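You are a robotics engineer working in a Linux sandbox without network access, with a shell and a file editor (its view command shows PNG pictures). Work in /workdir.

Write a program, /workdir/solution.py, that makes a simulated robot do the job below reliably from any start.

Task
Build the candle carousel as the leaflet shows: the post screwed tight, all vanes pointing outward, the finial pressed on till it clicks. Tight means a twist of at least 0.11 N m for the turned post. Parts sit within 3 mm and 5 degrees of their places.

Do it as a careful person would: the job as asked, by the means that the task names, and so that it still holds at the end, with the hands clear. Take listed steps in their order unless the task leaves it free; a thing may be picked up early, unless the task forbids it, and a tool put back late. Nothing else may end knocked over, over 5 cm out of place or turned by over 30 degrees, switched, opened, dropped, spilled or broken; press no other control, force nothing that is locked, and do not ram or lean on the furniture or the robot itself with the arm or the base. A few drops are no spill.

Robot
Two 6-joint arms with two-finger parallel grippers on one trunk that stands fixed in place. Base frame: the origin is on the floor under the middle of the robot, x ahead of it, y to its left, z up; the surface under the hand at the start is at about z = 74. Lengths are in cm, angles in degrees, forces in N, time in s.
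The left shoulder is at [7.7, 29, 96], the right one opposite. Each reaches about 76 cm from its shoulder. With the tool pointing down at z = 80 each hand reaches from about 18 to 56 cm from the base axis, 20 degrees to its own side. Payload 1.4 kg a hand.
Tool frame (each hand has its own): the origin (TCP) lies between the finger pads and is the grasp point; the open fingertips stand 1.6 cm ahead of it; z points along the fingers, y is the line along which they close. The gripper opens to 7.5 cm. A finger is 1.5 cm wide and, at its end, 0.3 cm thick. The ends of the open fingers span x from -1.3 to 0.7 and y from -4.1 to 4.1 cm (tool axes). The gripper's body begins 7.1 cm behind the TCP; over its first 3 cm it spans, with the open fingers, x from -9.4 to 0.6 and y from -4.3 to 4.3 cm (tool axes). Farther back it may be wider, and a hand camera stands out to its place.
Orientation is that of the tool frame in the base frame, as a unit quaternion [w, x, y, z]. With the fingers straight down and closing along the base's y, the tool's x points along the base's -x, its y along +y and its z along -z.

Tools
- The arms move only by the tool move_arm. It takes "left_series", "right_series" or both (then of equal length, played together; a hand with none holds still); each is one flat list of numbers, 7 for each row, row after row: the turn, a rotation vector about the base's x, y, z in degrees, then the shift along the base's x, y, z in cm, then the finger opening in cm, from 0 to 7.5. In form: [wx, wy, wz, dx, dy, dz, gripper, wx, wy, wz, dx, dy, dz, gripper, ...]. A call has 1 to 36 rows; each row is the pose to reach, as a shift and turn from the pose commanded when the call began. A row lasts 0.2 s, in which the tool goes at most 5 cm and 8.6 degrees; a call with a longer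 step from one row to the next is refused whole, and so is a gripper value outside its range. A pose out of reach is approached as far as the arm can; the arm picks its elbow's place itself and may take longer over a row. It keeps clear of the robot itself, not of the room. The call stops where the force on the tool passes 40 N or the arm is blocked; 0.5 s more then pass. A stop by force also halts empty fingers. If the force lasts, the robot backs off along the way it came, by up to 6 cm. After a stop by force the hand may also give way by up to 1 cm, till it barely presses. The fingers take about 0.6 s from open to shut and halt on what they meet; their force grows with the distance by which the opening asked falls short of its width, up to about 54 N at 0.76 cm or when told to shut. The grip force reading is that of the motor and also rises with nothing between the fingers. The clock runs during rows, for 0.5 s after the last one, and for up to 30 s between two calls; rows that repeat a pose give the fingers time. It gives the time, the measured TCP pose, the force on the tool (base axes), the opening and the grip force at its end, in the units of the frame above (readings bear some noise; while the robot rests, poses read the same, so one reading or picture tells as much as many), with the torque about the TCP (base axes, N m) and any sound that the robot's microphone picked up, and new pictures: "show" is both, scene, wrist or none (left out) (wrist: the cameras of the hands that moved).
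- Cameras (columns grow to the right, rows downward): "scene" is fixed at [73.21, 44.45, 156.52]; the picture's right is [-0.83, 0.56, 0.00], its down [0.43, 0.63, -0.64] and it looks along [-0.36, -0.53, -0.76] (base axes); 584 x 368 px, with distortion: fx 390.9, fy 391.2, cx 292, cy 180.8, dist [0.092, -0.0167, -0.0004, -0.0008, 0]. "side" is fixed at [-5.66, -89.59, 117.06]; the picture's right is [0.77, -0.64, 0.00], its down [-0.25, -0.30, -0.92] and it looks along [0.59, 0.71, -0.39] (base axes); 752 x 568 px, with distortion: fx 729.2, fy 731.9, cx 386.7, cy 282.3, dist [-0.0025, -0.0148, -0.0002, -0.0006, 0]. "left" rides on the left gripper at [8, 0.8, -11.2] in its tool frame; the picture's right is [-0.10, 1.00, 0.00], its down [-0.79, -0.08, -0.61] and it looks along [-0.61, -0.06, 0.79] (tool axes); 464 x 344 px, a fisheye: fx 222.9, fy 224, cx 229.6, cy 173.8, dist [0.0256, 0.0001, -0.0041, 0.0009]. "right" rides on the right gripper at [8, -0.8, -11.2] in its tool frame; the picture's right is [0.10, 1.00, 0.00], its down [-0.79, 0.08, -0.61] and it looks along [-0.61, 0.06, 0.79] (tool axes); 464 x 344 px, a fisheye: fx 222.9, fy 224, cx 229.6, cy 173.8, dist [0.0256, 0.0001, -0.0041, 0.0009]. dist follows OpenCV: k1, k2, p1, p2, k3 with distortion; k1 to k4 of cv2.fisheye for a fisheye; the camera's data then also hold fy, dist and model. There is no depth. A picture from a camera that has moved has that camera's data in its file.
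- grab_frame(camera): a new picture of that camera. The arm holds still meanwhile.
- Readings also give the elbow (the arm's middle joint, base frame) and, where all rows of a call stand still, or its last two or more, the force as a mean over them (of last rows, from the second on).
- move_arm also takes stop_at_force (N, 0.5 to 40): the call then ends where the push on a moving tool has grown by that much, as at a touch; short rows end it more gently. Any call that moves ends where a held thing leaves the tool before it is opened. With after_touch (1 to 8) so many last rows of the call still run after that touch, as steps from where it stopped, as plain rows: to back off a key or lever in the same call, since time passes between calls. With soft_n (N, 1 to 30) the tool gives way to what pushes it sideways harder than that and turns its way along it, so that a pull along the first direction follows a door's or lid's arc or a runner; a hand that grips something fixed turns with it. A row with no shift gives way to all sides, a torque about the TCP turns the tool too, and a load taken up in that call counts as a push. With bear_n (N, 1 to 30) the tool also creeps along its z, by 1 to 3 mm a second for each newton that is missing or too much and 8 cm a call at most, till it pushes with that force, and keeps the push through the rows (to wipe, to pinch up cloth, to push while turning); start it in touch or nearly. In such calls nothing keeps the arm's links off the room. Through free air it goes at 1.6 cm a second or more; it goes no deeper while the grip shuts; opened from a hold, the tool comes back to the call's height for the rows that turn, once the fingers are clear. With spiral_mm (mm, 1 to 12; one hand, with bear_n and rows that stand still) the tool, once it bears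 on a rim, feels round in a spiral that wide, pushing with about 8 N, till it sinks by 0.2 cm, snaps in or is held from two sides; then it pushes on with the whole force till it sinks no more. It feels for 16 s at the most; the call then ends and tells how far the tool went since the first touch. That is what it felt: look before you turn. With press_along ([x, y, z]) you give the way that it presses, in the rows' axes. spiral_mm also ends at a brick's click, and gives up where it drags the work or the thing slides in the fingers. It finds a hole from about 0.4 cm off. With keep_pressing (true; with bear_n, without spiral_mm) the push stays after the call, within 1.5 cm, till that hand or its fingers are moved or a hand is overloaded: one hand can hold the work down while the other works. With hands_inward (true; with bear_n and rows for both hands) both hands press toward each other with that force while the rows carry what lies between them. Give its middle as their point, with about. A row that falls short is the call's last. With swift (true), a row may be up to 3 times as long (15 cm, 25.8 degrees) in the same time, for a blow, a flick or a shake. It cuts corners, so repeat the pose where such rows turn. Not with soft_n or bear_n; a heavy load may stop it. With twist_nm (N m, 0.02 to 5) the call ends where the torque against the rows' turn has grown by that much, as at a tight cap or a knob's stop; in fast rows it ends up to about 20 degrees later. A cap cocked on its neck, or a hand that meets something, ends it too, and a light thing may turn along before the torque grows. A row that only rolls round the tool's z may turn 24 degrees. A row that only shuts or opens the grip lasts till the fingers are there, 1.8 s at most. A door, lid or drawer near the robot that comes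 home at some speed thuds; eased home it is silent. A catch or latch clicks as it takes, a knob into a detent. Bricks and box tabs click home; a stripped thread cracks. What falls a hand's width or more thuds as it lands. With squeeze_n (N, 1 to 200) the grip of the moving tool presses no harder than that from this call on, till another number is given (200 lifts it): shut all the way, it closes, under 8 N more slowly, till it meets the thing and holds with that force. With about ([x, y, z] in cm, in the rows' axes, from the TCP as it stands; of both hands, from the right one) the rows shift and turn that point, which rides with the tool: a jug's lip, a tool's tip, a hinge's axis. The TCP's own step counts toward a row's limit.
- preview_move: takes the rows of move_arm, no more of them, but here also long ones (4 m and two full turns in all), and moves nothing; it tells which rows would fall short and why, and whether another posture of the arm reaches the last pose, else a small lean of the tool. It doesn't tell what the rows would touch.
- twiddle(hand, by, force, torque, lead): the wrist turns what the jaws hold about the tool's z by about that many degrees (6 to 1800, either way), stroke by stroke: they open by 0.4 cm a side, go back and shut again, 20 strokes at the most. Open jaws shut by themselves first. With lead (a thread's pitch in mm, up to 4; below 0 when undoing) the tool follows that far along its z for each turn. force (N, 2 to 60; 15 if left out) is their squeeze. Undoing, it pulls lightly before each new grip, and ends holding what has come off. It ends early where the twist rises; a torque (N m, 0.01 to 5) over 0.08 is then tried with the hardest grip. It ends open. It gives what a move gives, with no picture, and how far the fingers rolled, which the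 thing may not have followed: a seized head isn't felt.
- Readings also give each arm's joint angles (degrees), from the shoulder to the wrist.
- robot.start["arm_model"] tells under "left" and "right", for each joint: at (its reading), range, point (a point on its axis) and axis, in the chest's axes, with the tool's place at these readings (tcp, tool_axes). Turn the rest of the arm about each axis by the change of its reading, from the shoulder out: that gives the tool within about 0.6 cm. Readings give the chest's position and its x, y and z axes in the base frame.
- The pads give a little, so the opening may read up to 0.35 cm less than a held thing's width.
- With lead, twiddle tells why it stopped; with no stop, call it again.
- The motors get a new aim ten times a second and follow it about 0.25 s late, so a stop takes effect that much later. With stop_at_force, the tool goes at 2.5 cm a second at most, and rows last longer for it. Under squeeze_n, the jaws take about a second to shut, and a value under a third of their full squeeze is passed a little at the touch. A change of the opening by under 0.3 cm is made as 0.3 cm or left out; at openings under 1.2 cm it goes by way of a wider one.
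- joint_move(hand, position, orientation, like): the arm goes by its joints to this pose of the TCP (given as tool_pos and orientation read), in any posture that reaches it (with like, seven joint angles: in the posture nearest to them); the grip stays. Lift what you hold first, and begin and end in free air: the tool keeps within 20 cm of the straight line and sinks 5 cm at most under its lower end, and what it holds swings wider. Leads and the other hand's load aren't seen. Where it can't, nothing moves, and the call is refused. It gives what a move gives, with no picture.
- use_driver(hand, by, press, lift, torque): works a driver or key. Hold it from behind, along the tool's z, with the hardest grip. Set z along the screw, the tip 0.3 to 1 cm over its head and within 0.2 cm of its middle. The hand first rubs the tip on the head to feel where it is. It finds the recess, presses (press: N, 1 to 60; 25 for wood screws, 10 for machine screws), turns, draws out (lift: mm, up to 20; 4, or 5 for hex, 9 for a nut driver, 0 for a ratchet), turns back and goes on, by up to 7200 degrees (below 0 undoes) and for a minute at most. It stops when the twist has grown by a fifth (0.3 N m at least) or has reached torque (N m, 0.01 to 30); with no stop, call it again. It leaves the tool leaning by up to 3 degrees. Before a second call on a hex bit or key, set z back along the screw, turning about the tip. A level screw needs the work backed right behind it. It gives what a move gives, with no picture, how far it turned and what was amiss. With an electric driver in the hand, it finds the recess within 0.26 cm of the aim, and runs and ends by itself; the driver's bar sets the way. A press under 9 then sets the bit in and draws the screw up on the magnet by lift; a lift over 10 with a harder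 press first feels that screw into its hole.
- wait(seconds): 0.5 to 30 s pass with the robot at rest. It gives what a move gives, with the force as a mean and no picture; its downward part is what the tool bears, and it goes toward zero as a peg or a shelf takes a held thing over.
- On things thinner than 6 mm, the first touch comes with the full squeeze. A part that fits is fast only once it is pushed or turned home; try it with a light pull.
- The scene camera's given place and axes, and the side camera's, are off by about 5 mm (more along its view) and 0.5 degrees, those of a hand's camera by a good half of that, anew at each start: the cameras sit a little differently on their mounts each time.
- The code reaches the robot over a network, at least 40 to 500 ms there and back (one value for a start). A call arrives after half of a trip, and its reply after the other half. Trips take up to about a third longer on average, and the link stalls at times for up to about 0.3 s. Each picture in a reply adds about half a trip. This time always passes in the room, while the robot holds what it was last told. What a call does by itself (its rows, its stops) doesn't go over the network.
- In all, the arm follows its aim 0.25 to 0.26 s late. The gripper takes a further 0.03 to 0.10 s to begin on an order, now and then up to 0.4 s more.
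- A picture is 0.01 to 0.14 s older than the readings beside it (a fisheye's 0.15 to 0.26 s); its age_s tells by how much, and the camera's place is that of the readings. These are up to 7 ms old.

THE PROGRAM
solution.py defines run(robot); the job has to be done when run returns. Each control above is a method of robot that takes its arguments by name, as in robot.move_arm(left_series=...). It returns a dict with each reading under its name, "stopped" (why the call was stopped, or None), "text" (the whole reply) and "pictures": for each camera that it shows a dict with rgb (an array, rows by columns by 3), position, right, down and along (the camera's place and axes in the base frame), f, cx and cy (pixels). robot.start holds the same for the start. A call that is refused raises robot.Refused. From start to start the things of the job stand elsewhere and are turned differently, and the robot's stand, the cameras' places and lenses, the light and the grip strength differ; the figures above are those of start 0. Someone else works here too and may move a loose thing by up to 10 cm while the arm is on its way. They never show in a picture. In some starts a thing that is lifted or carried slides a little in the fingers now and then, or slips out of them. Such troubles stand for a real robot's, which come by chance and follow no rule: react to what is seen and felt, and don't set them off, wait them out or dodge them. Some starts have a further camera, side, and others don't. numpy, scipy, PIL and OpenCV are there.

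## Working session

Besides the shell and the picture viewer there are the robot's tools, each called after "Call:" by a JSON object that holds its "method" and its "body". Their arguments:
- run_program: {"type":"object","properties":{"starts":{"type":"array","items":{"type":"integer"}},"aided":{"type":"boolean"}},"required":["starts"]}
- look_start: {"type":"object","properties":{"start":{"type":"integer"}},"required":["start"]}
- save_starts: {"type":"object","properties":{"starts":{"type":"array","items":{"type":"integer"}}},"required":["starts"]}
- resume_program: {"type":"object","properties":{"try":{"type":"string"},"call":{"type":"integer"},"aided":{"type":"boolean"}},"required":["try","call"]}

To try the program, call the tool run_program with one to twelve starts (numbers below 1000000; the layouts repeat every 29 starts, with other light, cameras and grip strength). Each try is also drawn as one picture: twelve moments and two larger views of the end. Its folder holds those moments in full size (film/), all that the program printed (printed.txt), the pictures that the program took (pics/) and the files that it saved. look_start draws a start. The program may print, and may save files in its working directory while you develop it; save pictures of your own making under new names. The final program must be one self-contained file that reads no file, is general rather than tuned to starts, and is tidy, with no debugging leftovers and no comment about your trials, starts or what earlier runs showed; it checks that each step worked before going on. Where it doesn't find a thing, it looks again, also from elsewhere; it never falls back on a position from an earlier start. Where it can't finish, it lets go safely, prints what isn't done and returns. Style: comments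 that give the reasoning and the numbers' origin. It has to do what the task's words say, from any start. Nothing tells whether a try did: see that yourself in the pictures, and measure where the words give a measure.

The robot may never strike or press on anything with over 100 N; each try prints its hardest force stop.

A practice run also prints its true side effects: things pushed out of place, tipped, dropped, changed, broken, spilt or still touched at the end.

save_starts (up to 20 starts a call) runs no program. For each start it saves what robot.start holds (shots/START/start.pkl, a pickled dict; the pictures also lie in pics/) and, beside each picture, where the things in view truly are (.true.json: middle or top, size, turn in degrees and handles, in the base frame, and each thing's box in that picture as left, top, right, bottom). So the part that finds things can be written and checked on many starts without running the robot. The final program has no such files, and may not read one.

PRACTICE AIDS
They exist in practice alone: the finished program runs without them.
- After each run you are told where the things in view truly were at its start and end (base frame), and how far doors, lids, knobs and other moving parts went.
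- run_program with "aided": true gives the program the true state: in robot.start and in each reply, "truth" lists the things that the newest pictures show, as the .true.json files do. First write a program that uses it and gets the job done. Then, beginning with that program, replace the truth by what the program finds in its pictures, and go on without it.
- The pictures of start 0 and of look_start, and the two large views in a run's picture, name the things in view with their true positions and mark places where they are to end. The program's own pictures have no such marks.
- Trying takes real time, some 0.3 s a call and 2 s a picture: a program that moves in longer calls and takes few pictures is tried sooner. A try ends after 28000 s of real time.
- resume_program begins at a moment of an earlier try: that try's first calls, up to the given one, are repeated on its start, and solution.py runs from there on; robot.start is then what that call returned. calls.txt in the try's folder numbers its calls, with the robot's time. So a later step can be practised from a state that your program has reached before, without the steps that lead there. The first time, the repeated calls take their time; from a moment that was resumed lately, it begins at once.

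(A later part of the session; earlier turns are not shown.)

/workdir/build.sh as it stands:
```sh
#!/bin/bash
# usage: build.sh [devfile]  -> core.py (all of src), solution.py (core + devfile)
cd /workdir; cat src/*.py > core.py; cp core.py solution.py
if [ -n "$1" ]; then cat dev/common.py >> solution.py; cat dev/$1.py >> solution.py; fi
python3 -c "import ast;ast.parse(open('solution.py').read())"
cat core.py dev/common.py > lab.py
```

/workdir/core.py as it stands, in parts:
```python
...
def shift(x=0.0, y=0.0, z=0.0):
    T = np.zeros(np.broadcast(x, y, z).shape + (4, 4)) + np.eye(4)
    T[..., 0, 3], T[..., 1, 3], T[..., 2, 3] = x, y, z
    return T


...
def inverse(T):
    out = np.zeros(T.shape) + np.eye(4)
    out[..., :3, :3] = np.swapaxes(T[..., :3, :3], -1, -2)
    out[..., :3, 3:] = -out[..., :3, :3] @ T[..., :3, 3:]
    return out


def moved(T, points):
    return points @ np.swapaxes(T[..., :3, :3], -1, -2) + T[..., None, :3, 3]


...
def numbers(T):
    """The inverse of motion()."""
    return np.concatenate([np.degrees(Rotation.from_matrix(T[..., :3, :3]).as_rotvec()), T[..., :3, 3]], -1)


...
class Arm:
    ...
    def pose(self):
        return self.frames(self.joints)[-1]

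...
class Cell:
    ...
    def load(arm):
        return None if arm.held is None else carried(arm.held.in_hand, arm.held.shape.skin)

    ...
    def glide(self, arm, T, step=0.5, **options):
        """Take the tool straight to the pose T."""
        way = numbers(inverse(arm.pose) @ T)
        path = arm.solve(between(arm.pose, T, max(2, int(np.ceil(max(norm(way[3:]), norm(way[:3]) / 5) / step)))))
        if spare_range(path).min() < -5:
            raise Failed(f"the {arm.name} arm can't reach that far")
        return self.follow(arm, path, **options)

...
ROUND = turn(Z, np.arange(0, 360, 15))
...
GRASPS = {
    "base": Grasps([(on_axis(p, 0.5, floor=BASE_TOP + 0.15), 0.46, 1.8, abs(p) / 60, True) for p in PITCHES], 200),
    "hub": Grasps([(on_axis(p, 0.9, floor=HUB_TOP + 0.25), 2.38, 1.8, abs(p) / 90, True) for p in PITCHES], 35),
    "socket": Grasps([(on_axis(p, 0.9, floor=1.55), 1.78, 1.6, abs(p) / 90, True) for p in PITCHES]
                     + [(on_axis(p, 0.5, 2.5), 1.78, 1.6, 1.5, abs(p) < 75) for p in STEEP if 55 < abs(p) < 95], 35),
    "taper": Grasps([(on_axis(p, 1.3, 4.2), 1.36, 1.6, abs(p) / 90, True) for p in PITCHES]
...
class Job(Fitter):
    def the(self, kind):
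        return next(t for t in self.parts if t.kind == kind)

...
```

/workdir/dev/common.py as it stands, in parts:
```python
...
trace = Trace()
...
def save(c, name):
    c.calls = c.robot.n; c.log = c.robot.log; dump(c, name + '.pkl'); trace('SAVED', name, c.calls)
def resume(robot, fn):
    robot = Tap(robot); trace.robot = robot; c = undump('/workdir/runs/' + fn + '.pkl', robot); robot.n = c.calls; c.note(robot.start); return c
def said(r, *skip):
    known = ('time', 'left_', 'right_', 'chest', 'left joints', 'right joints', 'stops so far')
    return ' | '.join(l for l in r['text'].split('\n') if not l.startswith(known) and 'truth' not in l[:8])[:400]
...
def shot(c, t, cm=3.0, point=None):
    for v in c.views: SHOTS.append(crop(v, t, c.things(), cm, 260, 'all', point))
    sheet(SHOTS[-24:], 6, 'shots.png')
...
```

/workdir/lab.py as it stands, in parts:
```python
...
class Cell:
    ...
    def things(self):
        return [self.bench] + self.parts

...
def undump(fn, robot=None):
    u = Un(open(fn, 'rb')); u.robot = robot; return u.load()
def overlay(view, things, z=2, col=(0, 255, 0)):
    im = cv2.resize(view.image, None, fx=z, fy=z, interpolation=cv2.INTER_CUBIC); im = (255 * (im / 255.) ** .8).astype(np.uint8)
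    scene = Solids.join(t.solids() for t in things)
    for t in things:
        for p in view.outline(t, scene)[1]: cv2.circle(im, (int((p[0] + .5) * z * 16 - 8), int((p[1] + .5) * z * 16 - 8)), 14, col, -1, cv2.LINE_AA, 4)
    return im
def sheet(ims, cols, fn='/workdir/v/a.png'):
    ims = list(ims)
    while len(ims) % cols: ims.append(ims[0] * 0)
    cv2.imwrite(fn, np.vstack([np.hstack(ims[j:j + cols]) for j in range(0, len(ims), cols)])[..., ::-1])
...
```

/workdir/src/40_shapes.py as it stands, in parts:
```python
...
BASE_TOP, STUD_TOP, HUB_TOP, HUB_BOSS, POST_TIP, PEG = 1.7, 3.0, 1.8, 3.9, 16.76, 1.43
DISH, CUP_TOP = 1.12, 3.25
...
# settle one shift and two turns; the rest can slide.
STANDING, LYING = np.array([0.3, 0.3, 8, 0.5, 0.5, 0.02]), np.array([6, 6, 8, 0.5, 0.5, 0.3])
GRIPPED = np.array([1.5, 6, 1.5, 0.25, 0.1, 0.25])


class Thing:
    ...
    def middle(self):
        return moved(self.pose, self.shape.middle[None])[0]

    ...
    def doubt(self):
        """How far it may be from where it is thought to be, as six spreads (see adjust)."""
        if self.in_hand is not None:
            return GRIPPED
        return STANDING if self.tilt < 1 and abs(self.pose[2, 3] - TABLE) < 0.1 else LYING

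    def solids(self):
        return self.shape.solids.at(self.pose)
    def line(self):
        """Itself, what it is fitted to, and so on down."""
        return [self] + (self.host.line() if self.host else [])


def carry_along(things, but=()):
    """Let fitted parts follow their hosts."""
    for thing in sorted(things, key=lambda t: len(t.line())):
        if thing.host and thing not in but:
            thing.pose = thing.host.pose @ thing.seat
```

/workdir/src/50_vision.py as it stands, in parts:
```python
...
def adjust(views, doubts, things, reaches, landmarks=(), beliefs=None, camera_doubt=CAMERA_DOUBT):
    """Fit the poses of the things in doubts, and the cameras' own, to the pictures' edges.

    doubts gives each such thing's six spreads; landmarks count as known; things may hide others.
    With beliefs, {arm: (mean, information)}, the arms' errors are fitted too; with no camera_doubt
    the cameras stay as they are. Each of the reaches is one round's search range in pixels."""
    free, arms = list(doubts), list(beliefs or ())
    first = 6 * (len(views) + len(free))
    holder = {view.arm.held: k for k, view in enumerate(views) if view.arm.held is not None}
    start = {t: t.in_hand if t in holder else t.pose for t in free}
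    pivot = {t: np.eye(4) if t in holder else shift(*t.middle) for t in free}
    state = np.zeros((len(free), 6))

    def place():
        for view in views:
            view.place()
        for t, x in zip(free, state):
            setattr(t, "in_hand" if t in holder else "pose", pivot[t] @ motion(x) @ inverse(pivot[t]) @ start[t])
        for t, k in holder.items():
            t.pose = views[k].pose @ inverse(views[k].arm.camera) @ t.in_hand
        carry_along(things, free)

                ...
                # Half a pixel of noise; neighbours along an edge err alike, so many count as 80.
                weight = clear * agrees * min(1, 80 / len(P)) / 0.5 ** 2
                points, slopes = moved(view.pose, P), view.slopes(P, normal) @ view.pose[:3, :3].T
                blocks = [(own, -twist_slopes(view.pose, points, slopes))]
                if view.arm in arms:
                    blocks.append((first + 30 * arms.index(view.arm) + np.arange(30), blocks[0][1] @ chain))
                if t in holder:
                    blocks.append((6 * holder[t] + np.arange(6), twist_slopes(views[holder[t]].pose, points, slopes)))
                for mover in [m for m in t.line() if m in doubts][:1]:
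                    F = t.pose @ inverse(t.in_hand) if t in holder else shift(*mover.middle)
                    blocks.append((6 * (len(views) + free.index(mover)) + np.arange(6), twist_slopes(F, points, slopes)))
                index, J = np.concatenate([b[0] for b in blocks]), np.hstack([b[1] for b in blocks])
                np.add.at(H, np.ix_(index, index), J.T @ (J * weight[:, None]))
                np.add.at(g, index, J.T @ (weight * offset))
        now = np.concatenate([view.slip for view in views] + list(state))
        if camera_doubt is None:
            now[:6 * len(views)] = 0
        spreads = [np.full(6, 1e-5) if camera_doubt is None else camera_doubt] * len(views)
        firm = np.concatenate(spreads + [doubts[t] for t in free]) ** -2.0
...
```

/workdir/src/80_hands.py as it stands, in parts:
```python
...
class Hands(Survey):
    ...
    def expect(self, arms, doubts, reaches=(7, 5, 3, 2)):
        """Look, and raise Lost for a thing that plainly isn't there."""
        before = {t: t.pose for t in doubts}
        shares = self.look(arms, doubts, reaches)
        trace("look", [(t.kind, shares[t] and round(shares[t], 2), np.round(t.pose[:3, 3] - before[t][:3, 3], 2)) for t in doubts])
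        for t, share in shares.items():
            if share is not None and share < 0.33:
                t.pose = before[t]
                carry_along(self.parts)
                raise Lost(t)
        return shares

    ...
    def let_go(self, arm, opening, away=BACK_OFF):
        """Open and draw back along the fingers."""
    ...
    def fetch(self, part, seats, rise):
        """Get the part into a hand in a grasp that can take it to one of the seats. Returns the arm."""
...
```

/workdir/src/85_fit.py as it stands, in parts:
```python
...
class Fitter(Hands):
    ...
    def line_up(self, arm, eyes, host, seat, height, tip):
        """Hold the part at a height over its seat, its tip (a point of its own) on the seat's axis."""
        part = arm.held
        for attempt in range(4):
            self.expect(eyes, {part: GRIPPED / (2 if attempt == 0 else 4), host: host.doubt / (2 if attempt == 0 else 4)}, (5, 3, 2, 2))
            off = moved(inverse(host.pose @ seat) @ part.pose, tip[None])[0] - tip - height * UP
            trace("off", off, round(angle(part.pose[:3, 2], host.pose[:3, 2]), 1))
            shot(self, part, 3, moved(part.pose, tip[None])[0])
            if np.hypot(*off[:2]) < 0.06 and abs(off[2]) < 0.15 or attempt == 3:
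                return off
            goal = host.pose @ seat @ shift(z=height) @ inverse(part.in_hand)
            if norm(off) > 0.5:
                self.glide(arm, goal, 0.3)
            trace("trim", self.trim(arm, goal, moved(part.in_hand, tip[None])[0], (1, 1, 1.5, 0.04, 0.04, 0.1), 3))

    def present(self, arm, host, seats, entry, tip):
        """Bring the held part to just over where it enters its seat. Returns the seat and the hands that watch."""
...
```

```bash
cd /workdir && cut -c1-200 runs/020_start0/trace.txt
```

```text
[304 66s] look [('base', (0.89), ([ 0.  , -0.01, -0.  ]))]
[304 66s] base [  -0.07   -0.08 -106.83   36.02   -7.57   74.05]
[304 66s] SAVED holes 304
[304 66s] pick socket right 1 [ 43.9 -24.3  75.6] 12
[306 69s] look [('socket', (0.81), ([0.05, 0.  , 0.  ]))]
[308 70s] look [('socket', (0.77), ([ 0.03, -0.02, -0.  ]))]
[313 77s] closed 1.1 1.84 [ 0.01  0.74 -0.04  0.1  -0.1  -0.04]
[315 80s] look [('socket', (0.76), ([ 0.19, -0.02, -0.05]))]
[318 90s] look [('socket', (0.68), ([ 0.14, -0.07, -0.01])), ('base', (0.93), ([ 0.  ,  0.03, -0.  ]))]
[318 90s] off [0.17 0.3  0.91] 1.5
[320 93s] trim 0.9700219144825439
[321 94s] look [('socket', (0.69), ([ 0.01,  0.05, -0.03])), ('base', (0.93), ([0., 0., 0.]))]
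[321 94s] off [-0.03 -0.02 -0.1 ] 0.1
[322 96s] dip [-0.45  0.03  0.4  -0.02 -0.2   0.98] [-2.2, -0.5, 4.4] 
[323 97s] look [('socket', (0.72), ([-0.01, -0.04,  0.03])), ('base', (0.94), ([-0.01,  0.  ,  0.  ]))]
[323 97s] seen [-0.03 -0.1   0.2   0.02 -0.2   1.01] [-2.2, -0.5, 4.4] 
[325 99s] look [('socket', (0.71), ([-0.02,  0.03, -0.04])), ('base', (0.93), ([0.01, 0.  , 0.  ]))]
[325 99s] off [-0.01  0.05 -0.05] 0.2
[326 102s] dip [ 0.12 -0.05  0.11  0.05  0.13  0.72] [1.5, -0.6, 3.5] 
[327 102s] look [('socket', (0.72), ([ 0.04, -0.06, -0.03])), ('base', (0.93), ([0.01, 0.01, 0.  ]))]
[327 102s] seen [ 0.43 -0.15  0.13  0.12  0.17  0.68] [1.5, -0.6, 3.5] 
[328 105s] 0 [ 0.56 -0.02  0.11  0.11  0.07 -0.07] [-2.5, -2.0, 4.6] 
[329 107s] 4 [-0.26 -0.31  0.1   0.1   0.09 -0.12] [-9.0, -4.3, 6.7] 
[330 108s] 10 [ 0.83  0.04  0.03  0.03  0.25 -0.21] [7.0, -0.2, 6.8] 
[331 110s] relax [ 0.53 -0.05 -0.12  0.05  0.13 -0.04] [6.2, -0.8, -2.7] 
[334 113s] look [('socket', (0.9), ([-0.09,  0.05, -0.04])), ('base', (0.94), ([-0.02,  0.  , -0.  ]))]
[334 113s] seen [-0.69  0.76  0.14 -0.    0.08 -0.08] [6.2, -0.8, -2.7] 
[334 113s] SAVED sock1 334
[334 114s] pick socket right 1 [ 43.9 -36.3  75.6] 12
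[336 118s] look [('socket', (0.78), ([-0.01, -0.02, -0.  ]))]
[338 120s] look [('socket', (0.79), ([ 0.  ,  0.01, -0.  ]))]
[341 126s] closed 0.8 1.83 [ 0.03  0.23 -0.16  0.09 -0.12 -0.01]
[343 129s] look [('socket', (0.75), ([ 0.15, -0.03, -0.04]))]
[345 139s] look [('socket', (0.77), ([0.25, 0.12, 0.03])), ('base', (0.94), ([ 0.  , -0.08, -0.  ]))]
[345 139s] off [ 0.55 -0.04  1.32] 2.1
[348 145s] trim 0.8324310127903578
[349 146s] look [('socket', (0.78), ([-0.06,  0.02, -0.06])), ('base', (0.92), ([-0.01,  0.  ,  0.  ]))]
[349 146s] off [ 0.02  0.06 -0.17] 0.3
[352 152s] trim 1.4537407844034078
[353 152s] look [('socket', (0.78), ([-0.01, -0.04, -0.04])), ('base', (0.94), ([-0.,  0.,  0.]))]
[353 152s] off [-0.02 -0.09 -0.2 ] 0.7
[356 158s] trim 1.454221021561053
[357 159s] look [('socket', (0.81), ([-0.02, -0.01,  0.01])), ('base', (0.95), ([ 0.,  0., -0.]))]
[357 159s] off [ 0.01  0.04 -0.12] 0.4
[358 162s] dip [ 0.   -0.08  0.14  0.04 -0.13  0.39] [12.9, 6.0, -2.2] 
[359 163s] look [('socket', (0.82), ([-0.02,  0.03,  0.01])), ('base', (0.93), ([-0.01, -0.01,  0.  ]))]
[359 163s] seen [ 0.14  0.02  0.09  0.06 -0.07  0.39] [12.9, 6.0, -2.2] 
[360 167s] 0 [ 0.05 -0.04 -0.37  0.03  0.01 -0.02] [6.3, 0.6, 3.6] 
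[361 170s] 4 [-0.21  0.06 -0.17 -0.02 -0.07 -0.07] [-10.3, -4.1, 6.4] 
[362 172s] 10 [-0.13  0.2   0.08  0.08 -0.1  -0.17] [-9.5, -4.1, 12.7] 
[363 175s] relax [ 0.26  0.35  0.41 -0.04  0.05 -0.01] [-4.5, -2.3, 1.7] 
[366 181s] look [('socket', (0.89), ([ 0.15,  0.03, -0.03])), ('base', (0.94), ([-0.,  0., -0.]))]
[366 181s] seen [ 0.81  0.12  0.44  0.08 -0.06 -0.03] [-4.5, -2.3, 1.7] 
[366 181s] SAVED sock2 366
[366 181s] pick socket left 8 [41.1 13.3 75.7] 43
[369 190s] look [('socket', (0.61), ([ 0.01, -0.07,  0.  ]))]
[371 192s] look [('socket', (0.55), ([-0.02, -0.05, -0.  ]))]
[374 197s] closed 0.6 1.84 [-0.01  0.08  0.19 -0.02  0.08  0.02]
[376 201s] look [('socket', (0.56), ([-0.02,  0.02,  0.  ]))]
[378 210s] look [('socket', (0.65), ([ 0.09, -0.09, -0.17])), ('base', (0.8), ([ 0.12, -0.04, -0.  ]))]
[378 210s] off [-0.03  0.32  1.07] 0.3
[382 218s] trim 0.4528148153141842
[383 219s] look [('socket', (0.59), ([-0.07, -0.05,  0.07])), ('base', (0.73), ([ 0.04,  0.08, -0.  ]))]
[383 219s] off [0.12 0.02 0.03] 0.7
[386 224s] trim 0.8562421554973554
[387 225s] look [('socket', (0.62), ([ 0.03, -0.07, -0.01])), ('base', (0.76), ([-0.01, -0.11, -0.  ]))]
[387 225s] off [-0.05  0.03  0.04] 0.7
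[388 229s] dip [ 0.61 -0.24  0.07  0.16  0.21  0.99] [-5.6, 5.5, 4.8] 
[389 230s] look [('socket', (0.56), ([ 0.06,  0.02, -0.07])), ('base', (0.76), ([-0.01, -0.01, -0.  ]))]
[389 230s] seen [ 0.46 -0.3  -0.09  0.06  0.23  0.92] [-5.6, 5.5, 4.8] 
[390 235s] 0 [ 0.54 -0.02 -0.51  0.12  0.14  0.03] [-0.5, 1.2, 5.7] 
[391 238s] 4 [ 0.24  0.1   0.36 -0.09  0.15  0.02] [0.6, -1.0, -2.3] 
[392 241s] 10 [-0.28  0.24 -0.04  0.01 -0.07 -0.05] [0.5, -1.0, 1.1] 
[393 244s] relax [ 0.18  0.22 -0.34  0.02  0.16  0.12] [0.9, -0.7, -4.5] 
[396 249s] look [('socket', (0.72), ([-0.1 ,  0.17, -0.08])), ('base', (0.79), ([-0.1 ,  0.17, -0.  ]))]
[396 249s] seen [-0.42 -1.01  0.26  0.1   0.14  0.03] [0.9, -0.7, -4.5] 
[396 249s] SAVED sock3 396
[396 249s] pick socket right 10 [63.1  5.4 75.7] 49
[399 258s] look [('socket', (0.59), ([ 0.09,  0.17, -0.  ]))]
[401 260s] look [('socket', (0.57), ([-0.02,  0.03,  0.  ]))]
[404 266s] closed 0.5 1.84 [ 0.06  0.09  0.09 -0.08 -0.01 -0.03]
[406 269s] look [('socket', (0.64), ([-0.06,  0.06, -0.04]))]
[411 290s] look [('socket', (0.61), ([-0.03, -0.32, -0.05])), ('base', (0.77), ([-0.07,  0.05,  0.01]))]
[411 290s] off [-0.85 -0.53  0.31] 2.6
[415 298s] trim 4.355963367739424
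[417 300s] look [('socket', (0.6), ([ 0.1 , -0.01, -0.01])), ('base', (0.73), ([ 0.01, -0.01,  0.  ]))]
[417 300s] off [ 0.29 -0.01  0.34] 0.8
[420 304s] trim 7.634316321833712
[422 305s] look [('socket', (0.61), ([-0.08,  0.07, -0.01])), ('base', (0.74), ([-0.  , -0.01,  0.  ]))]
[422 305s] off [0.32 0.12 0.42] 1.1
[426 311s] trim 2.8883773585869577
[428 313s] look [('socket', (0.64), ([-0.01, -0.04,  0.04])), ('base', (0.73), ([0.01, 0.01, 0.  ]))]
[428 313s] off [ 0.03 -0.14 -0.02] 0.3
[429 316s] dip [ 0.09 -0.04  0.29 -0.02  0.14  0.82] [2.8, -2.1, 5.4] 
[431 317s] look [('socket', (0.53), ([ 0.04, -0.03,  0.  ])), ('base', (0.7), ([-0., -0.,  0.]))]
[431 317s] seen [ 0.7  -0.5   0.26  0.01  0.08  0.82] [2.8, -2.1, 5.4] 
[432 321s] 0 [ 0.35  0.15 -0.06  0.06  0.12  0.13] [-2.5, -5.1, 6.0] 
[433 324s] 4 [ 0.18 -0.63 -0.23  0.07 -0.01  0.04] [0.2, 1.1, 10.8] 
[434 326s] 10 [-0.76  0.   -0.25 -0.11 -0.09 -0.  ] [0.5, 0.0, 1.4] 
[435 328s] relax [-0.76 -0.33 -0.06  0.07  0.01  0.17] [0.0, -1.5, -5.9] 
[439 333s] look [('socket', (0.67), ([-0.08,  0.06, -0.06])), ('base', (0.79), ([0.01, 0.  , 0.  ]))]
[439 333s] seen [-0.36  0.1  -0.07  0.02  0.07  0.1 ] [0.0, -1.5, -5.9] 
[439 333s] SAVED sock4 439
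```

View /workdir/runs/020_start0/shots.png

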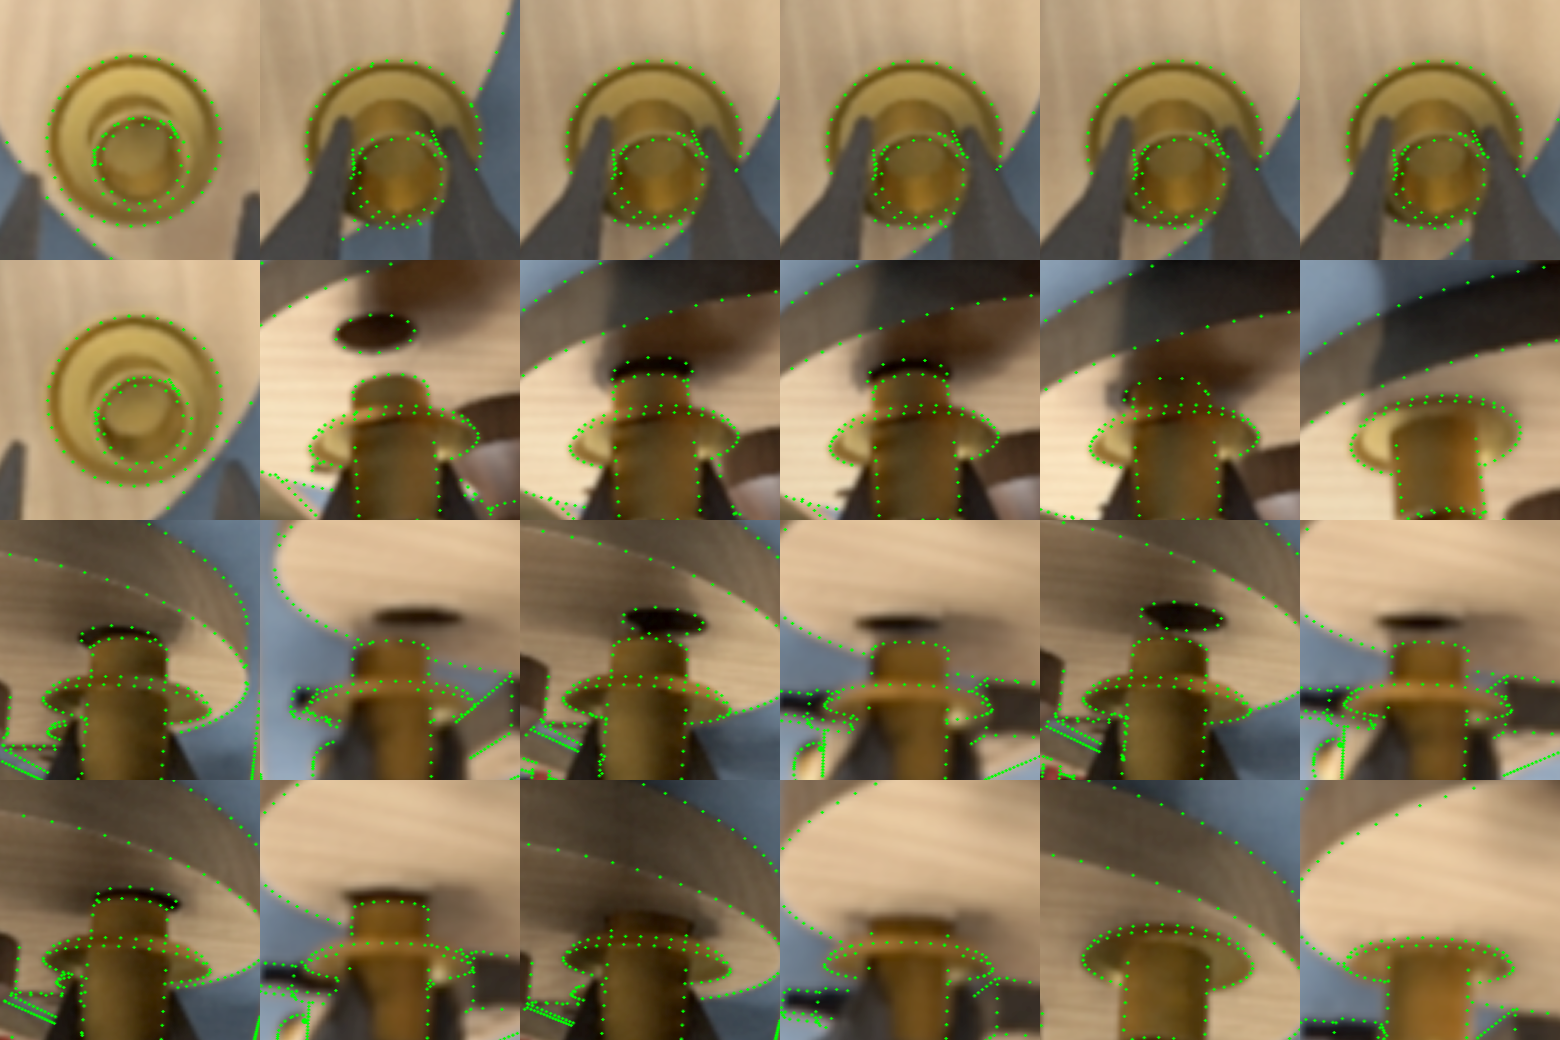

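```bash
cd /workdir && cat > t14.py <<'EOF'
from lab import *
ims=[]
for n in ('sock2','sock3','sock4'):
    c=undump(f'runs/020_start0/{n}.pkl')
    ims+=[overlay(v,c.things()) for v in c.views]
sheet([cv2.resize(i,None,fx=.7,fy=.7,interpolation=cv2.INTER_AREA) for i in ims],3)
EOF
OMP_NUM_THREADS=1 python3 t14.py
```

```text
(no output)
```

View /workdir/v/a.png

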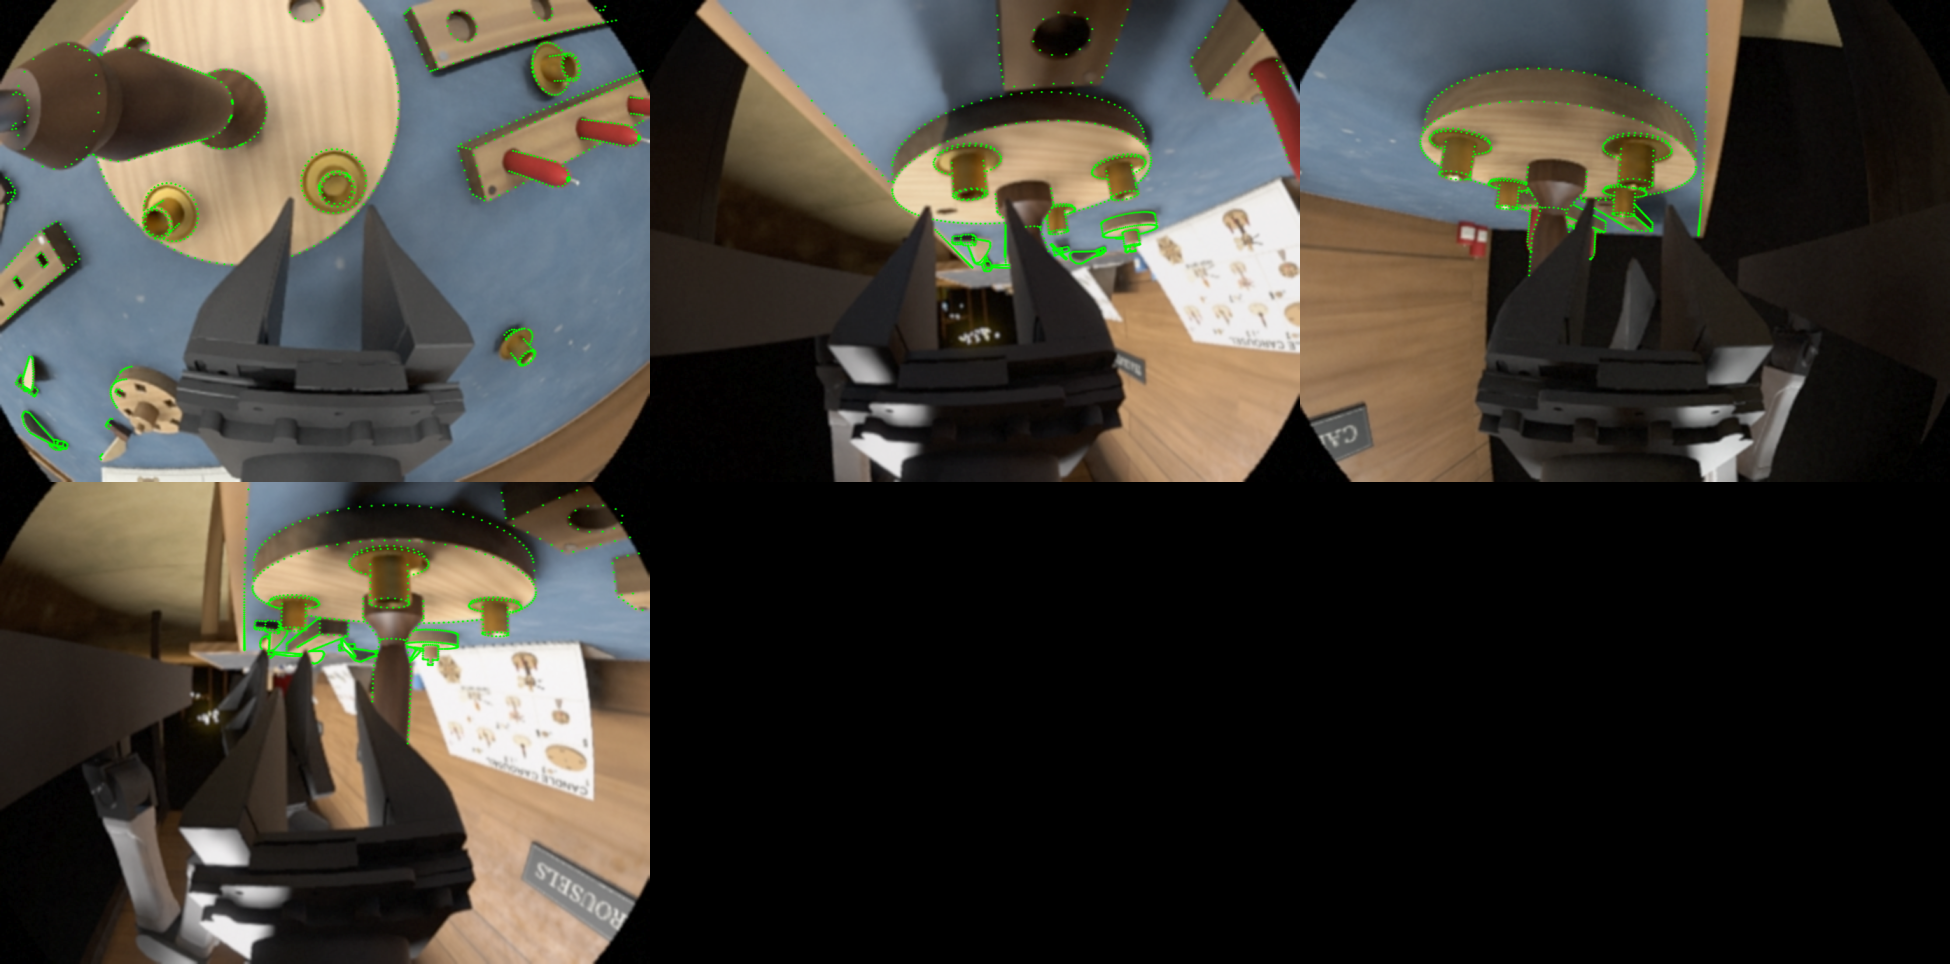

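```bash
cd /workdir
python3 - <<'EOF'
p='src/50_vision.py'; s=open(p).read()
s=s.replace("""    start = {t: t.in_hand if t in holder else t.pose for t in free}
    pivot = {t: np.eye(4) if t in holder else shift(*t.middle) for t in free}
""","""    # A held thing moves in the tool's frame, a fitted one in its host's, any other in the room's.
    kept_as = {t: "in_hand" if t in holder else "seat" if t.host else "pose" for t in free}
    start = {t: getattr(t, kept_as[t]) for t in free}
    pivot = {t: np.eye(4) if t in holder else shift(*moved(start[t], t.shape.middle[None])[0]) for t in free}
""")
s=s.replace("""setattr(t, "in_hand" if t in holder else "pose", pivot""","setattr(t, kept_as[t], pivot")
s=s.replace("carry_along(things, free)","carry_along(things)")
s=s.replace("""                for mover in [m for m in t.line() if m in doubts][:1]:
                    F = t.pose @ inverse(t.in_hand) if t in holder else shift(*mover.middle)
""","""                for mover in (m for m in t.line() if m in doubts):
                    F = mover.pose @ inverse(getattr(mover, kept_as[mover])) @ pivot[mover]
""")
open(p,'w').write(s)
p='src/40_shapes.py'; s=open(p).read()
s=s.replace("def carry_along(things, but=()):","def carry_along(things):").replace("if thing.host and thing not in but:","if thing.host:")
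s=s.replace("STANDING, LYING = np.array([0.3, 0.3, 8, 0.5, 0.5, 0.02])","STANDING, LYING = np.array([0.03, 0.03, 8, 0.5, 0.5, 0.004])")
s=s.replace("""GRIPPED = np.array([1.5, 6, 1.5, 0.25, 0.1, 0.25])
""","""GRIPPED, SEATED = np.array([1.5, 6, 1.5, 0.25, 0.1, 0.25]), np.array([0.6, 0.6, 0.6, 0.06, 0.06, 0.06])
""")
s=s.replace("""            return GRIPPED
""","""            return GRIPPED
        if self.host:       # the hub is free to spin
            return SEATED * ((2, 2, 12, 1, 1, 1) if self.kind == "hub" else 1)
""")
open(p,'w').write(s)
p='src/80_hands.py'; s=open(p).read()
s=s.replace("before = {t: t.pose for t in doubts}","before = {t: (t.pose, t.seat) for t in doubts}").replace("before[t][:3, 3]","before[t][0][:3, 3]").replace("t.pose = before[t]","t.pose, t.seat = before[t]")
open(p,'w').write(s)
p='src/85_fit.py'; s=open(p).read()
s=s.replace("""self.expect(eyes, {part: GRIPPED / (2 if attempt == 0 else 4), host: host.doubt / (2 if attempt == 0 else 4)}, (5, 3, 2, 2))""","""self.expect(eyes, {t: t.doubt / (4 if attempt else 2) for t in [part] + host.line()}, (5, 3, 2, 2))""")
open(p,'w').write(s)
EOF
cat >> dev/common.py <<'EOF'
def probe(c,part,host,seats,entry,tip,pushes,deeper=0.,dip=.5):
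    arm=c.fetch(part,host.pose@seats,entry+1.3); save(c,'got')
    seat,eyes=c.present(arm,host,seats,entry,tip)
    def state(tag,r):
        trace(tag,numbers(inverse(host.pose@seat)@part.pose),r[arm.name+'_ft_force'],arm.gap,said(r))
    at=lambda h: host.pose@seat@shift(z=h)@inverse(part.in_hand)
    for attempt in range(4):
        r=c.glide(arm,at(entry-dip),0.15,learn=False); state('dip',r)
        c.expect(eyes,{t:t.doubt/4 for t in [part]+host.line()},(5,3,2,2)); state('seen',r); shot(c,part,3,moved(part.pose,tip[None])[0])
        if (inverse(host.pose@seat)@part.pose)[2,3]<entry-.2: break
        c.glide(arm,at(entry+.3),0.2); c.line_up(arm,eyes,host,seat,entry+.25,tip)
    for push in pushes:
        r=c.glide(arm,at(-deeper if not push else min(0,(inverse(host.pose@seat)@part.pose)[2,3])),0.15,learn=False,push=push); state(push,r)
    r=c.glide(arm,arm.pose,learn=False); state('relax',r)
    c.let_go(arm,GRASPS[part.kind].opening[arm.grasp])
    c.expect(eyes,{part:LYING/3,**{t:t.doubt/4 for t in host.line()}},(5,3,2,2)); state('seen',r); shot(c,part,3,moved(part.pose,tip[None])[0])
    part.host,part.seat=host,inverse(host.pose)@part.pose
    return seat
EOF
cat > dev/a6.py <<'EOF'
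def run(robot):
    c=resume(robot,'020_start0/sock4'); robot=c.robot
    try:
        post=c.the('post'); base=c.the('base')
        for k,(part,host) in enumerate(zip([t for t in c.parts if t.kind=='taper'],[t for t in c.parts if t.kind=='socket'])):
            probe(c,part,host,shift(z=1.4)@ROUND,CUP_TOP-1.4,np.zeros(3),(0,3,8),.3); save(c,'tap%d'%k)
        probe(c,c.the('hub'),post,shift(z=14.2)@ROUND,POST_TIP-14.2,np.zeros(3),(0,3),.3); save(c,'hub')
    except Failed as e: trace('FAILED',e); print('FAILED',e); save(c,'failed')
EOF
./build.sh a6
```

```text
(no output)
```

Call:
{"method": "resume_program", "body": {"try": "020_start0", "call": 439, "aided": true}}

```text
start 0: the program ran to its end; ended at 1019 s after 109 calls; force stops 1, the hardest at 46 N; side effects: car candle is still touched; picture: runs/021_start0/film.png
truly, at the start (base frame, cm): round carousel base middle [52.4, -12.8, 75.5], turned -4.0 degrees; brass candle socket middle [62.7, 5.5, 75.6], turned 167.0 degrees; small red taper middle [45.4, 28.8, 78.0], turned -90.0 degrees; brass candle socket middle [30.1, -2.5, 75.6], turned 57.0 degrees; small red taper middle [45.4, 21.6, 78.0], turned -90.0 degrees; brass candle socket middle [40.7, 13.4, 75.6], turned -101.0 degrees; small red taper middle [45.4, 14.4, 78.0], turned -90.0 degrees; brass candle socket middle [30.1, -10.2, 75.6], turned 79.0 degrees; small red taper middle [45.4, 7.2, 78.0], turned -90.0 degrees; vane hub middle [53.3, -29.1, 76.4], turned -92.0 degrees; wooden vane middle [34.6, -17.0, 75.3], turned 81.0 degrees; wooden vane middle [33.6, -53.1, 75.8], turned -33.0 degrees; wooden vane middle [45.7, -45.8, 75.3], turned 100.0 degrees; wooden vane middle [29.6, -32.0, 75.3], turned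 -76.0 degrees; wooden vane middle [58.4, -42.2, 75.3], turned -62.0 degrees; wooden vane middle [54.3, -58.1, 75.3], turned 164.0 degrees
truly, at the end (base frame, cm): round carousel base middle [34.7, -7.8, 75.5], turned 162.0 degrees; brass candle socket middle [28.3, -11.0, 76.3], turned -161.0 degrees; small red taper middle [45.4, 28.8, 78.0], turned -90.0 degrees; brass candle socket middle [41.1, -4.5, 76.3], turned 104.0 degrees; small red taper middle [45.4, 21.6, 78.0], turned -90.0 degrees; brass candle socket middle [31.5, -1.4, 76.3], turned 139.0 degrees; small red taper middle [45.4, 14.4, 78.0], turned -90.0 degrees; brass candle socket middle [37.9, -14.3, 76.6], turned 2.0 degrees; small red taper middle [38.5, -10.5, 77.8], turned 7.0 degrees; vane hub middle [53.3, -29.1, 76.4], turned -92.0 degrees; wooden vane middle [42.1, -66.3, 75.3], turned -39.0 degrees; wooden vane middle [33.6, -53.1, 75.8], turned -33.0 degrees; wooden vane middle [45.7, -45.8, 75.3], turned 100.0 degrees; wooden vane middle [29.6, -32.0, 75.3], turned -76.0 degrees; wooden vane middle [58.4, -42.2, 75.3], turned -62.0 degrees; wooden vane middle [54.3, -58.1, 75.3], turned 164.0 degrees
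FAILED the right arm was stopped: stopped in row 4 (right hand): the force on the tool passed its limit at 46 N (the readings are from after the stop); the commanded pose is now the measured one
```

```bash
cd /workdir && cut -c1-200 runs/021_start0/trace.txt | grep -v -e look -e trim
```

```text
[439 212s] pick taper right 6 [45.8  7.  78.2] 34
[449 225s] closed 6.3 1.27 [-1.4  -0.42  0.91 -0.84  0.41  0.01]
[451 227s] SAVED got 451
[455 237s] off [-0.06  0.41  0.47] 4.0
[461 245s] off [-0.1  -0.04  0.14] 1.6
[466 254s] off [-0.05 -0.03  0.11] 2.2
[471 263s] off [-0.05 -0.02  0.1 ] 1.3
[472 267s] dip [ 0.89  0.75 -0.78  0.02 -0.16  2.33] [7.9, 0.5, 3.2] 1.24 
[474 269s] seen [ 1.2   1.04 -0.68 -0.08  0.03  2.24] [7.9, 0.5, 3.2] 1.24 
[477 274s] off [-0.06 -0.04  0.14] 1.3
[482 285s] off [-0.03 -0.05  0.15] 1.5
[483 289s] dip [ 0.54  0.52 -0.86  0.04 -0.25  2.26] [7.7, 0.9, 2.3] 1.24 
[485 291s] seen [ 0.81  0.84 -0.93  0.01 -0.03  2.22] [7.7, 0.9, 2.3] 1.24 
[488 296s] off [ 0.   -0.07  0.13] 1.2
[493 306s] off [ 0.01 -0.13  0.13] 0.8
[498 319s] off [ 0.01 -0.09  0.13] 1.1
[503 332s] off [ 0.02 -0.05  0.13] 1.3
[504 336s] dip [ 0.68 -0.77 -0.23  0.51 -0.24  2.23] [2.7, -0.2, 10.7] 1.24 
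[506 339s] seen [ 1.02  2.53 -0.13  0.12 -0.04  2.21] [2.7, -0.2, 10.7] 1.24 
[509 346s] off [ 0.02 -0.12  0.14] 4.1
[514 357s] off [-0.05 -0.13  0.1 ] 1.0
[519 369s] off [-0.06 -0.08  0.11] 1.0
[524 381s] off [-0.07 -0.03  0.13] 1.2
[525 386s] dip [ 0.84 -0.74 -0.63  0.5  -0.21  2.25] [1.0, -0.1, 9.1] 1.22 
[527 388s] seen [ 1.31  2.07 -0.48  0.2   0.03  2.21] [1.0, -0.1, 9.1] 1.22 
[530 393s] off [0.07 0.03 0.21] 3.7
[535 404s] off [0.11 0.11 0.17] 1.1
[540 415s] off [0.1  0.09 0.17] 0.9
[545 426s] off [0.   0.04 0.2 ] 0.3
[546 437s] 0 [-3.18 -8.88 -0.29  4.32  1.01 -1.08] [3.4, 1.6, 18.1] 1.22 
[547 459s] 3 [-6.45 -5.02  1.41  3.71  0.4  -3.67] [-4.0, 6.8, 14.5] 1.22 
[548 463s] FAILED the right arm was stopped: stopped in row 4 (right hand): the force on the tool passed its limit at 46 N (the readings are from after the stop); the commanded pose is now the measure
[548 463s] SAVED failed 548
```

View /workdir/runs/021_start0/shots.png

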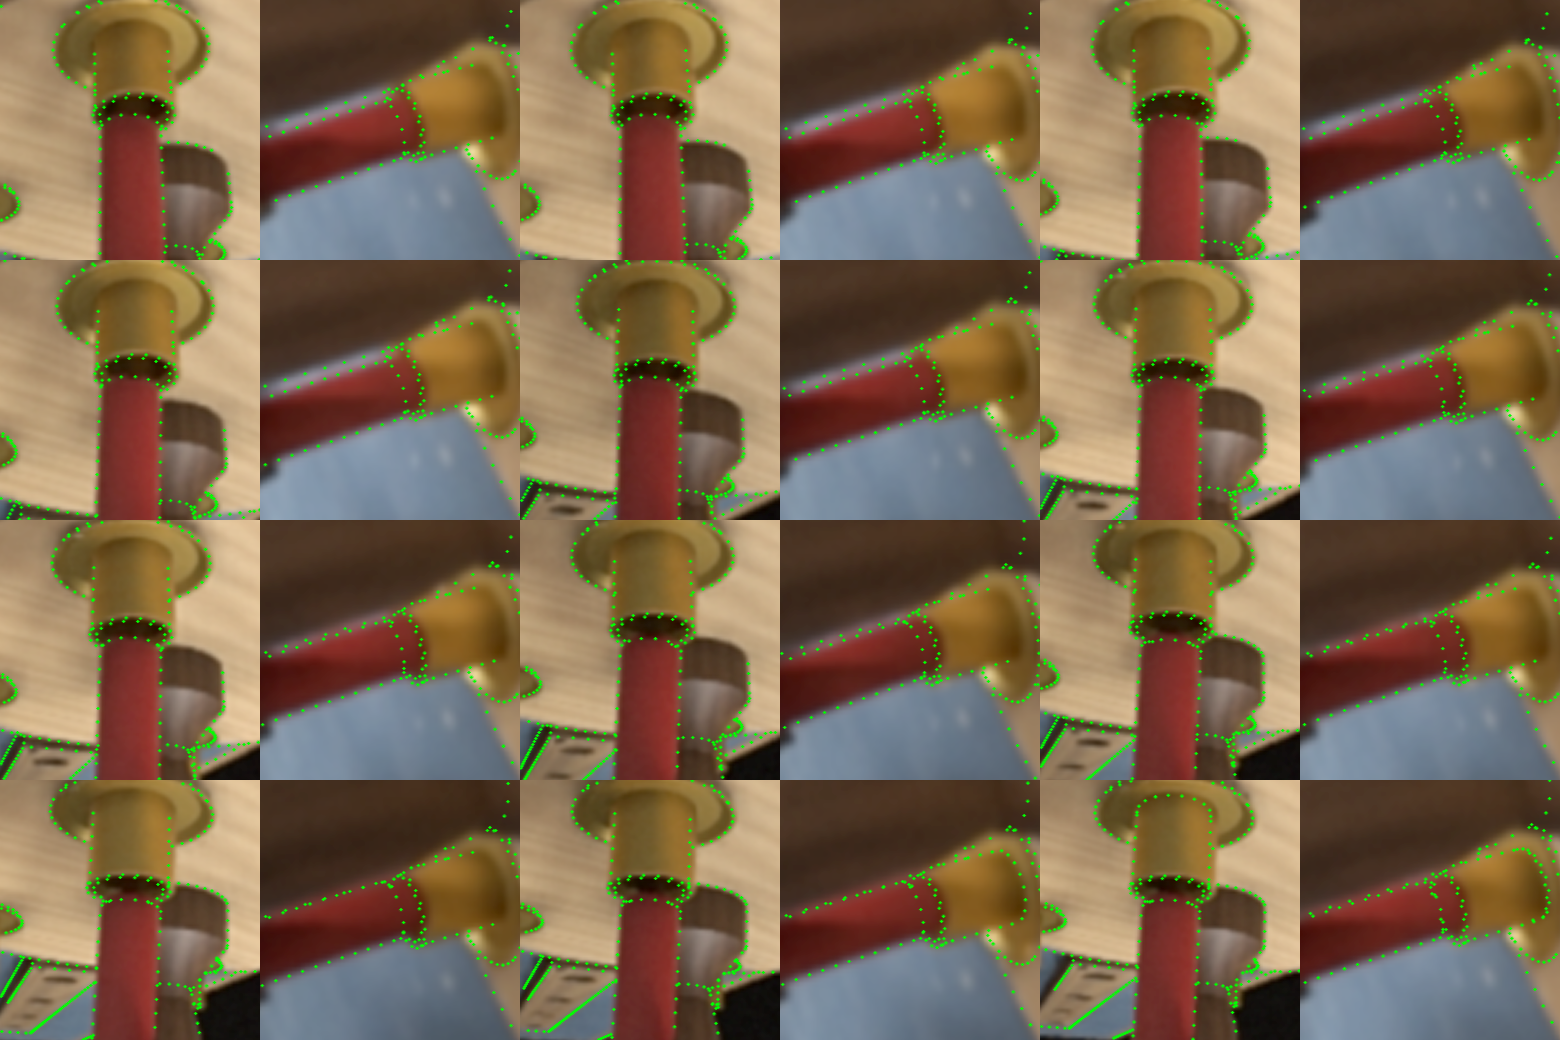

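```bash
cd /workdir && head -8 runs/021_start0/trace.txt; python3 - <<'EOF'
import json,glob
f=sorted(glob.glob('shots/0/pics/*scene.true.json'))[0]
d=json.load(open(f)); d=d if isinstance(d,list) else d.get('things',d)
seen=set()
for t in d:
    if t['name'] not in seen: seen.add(t['name']); print(t)
EOF
sed -n '445,450p' runs/021_start0/calls.txt | cut -c1-200
```

```text
[439 212s] pick taper right 6 [45.8  7.  78.2] 34
[442 220s] look [('taper', (0.93), ([-0.04,  0.04, -0.07]))]
[444 222s] look [('taper', (0.85), ([-0.01, -0.03,  0.  ]))]
[449 225s] closed 6.3 1.27 [-1.4  -0.42  0.91 -0.84  0.41  0.01]
[451 227s] look [('taper', (0.83), ([-0.17, -0.5 , -0.01]))]
[451 227s] SAVED got 451
[455 237s] look [('taper', (0.72), ([ 0.12, -0.23, -0.16])), ('socket', (0.55), ([-0.03, -0.03, -0.01])), ('base', (0.86), ([-0.04,  0.04,  0.  ]))]
[455 237s] off [-0.06  0.41  0.47] 4.0
{'name': 'round carousel base', 'centre': [52.4, -12.8, 75.5], 'size': [19.1, 19.1, 3.1], 'yaw': -4.0, 'tilt': 0, 'foot_top_z': [74.0, 77.1], 'box': [199, 179, 274, 243]}
{'name': 'brass candle socket', 'centre': [62.7, 5.5, 75.6], 'size': [3.8, 3.8, 3.3], 'yaw': 167.0, 'tilt': 0, 'foot_top_z': [74.0, 77.3], 'box': [227, 277, 245, 293]}
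{'name': 'small red taper', 'centre': [45.4, 28.8, 78.0], 'size': [1.4, 1.4, 6.8], 'yaw': -90.0, 'tilt': 0, 'foot_top_z': [74.6, 81.4], 'box': [362, 317, 373, 334]}
{'name': 'vane hub', 'centre': [53.3, -29.1, 76.4], 'size': [8.5, 8.5, 4.8], 'yaw': -92.0, 'tilt': 0, 'foot_top_z': [74.0, 78.8], 'box': [190, 158, 223, 185]}
{'name': 'wooden vane', 'centre': [34.6, -17.0, 75.3], 'size': [9.0, 3.7, 3.4], 'yaw': 81.0, 'tilt': 82, 'foot_top_z': [72.6, 77.9], 'box': [275, 157, 298, 179]}
445 892.6 s move_arm
446 894.1 s move_arm
447 895.6 s move_arm
448 897.7 s move_arm
449 899.0 s move_arm
450 901.2 s move_arm
```

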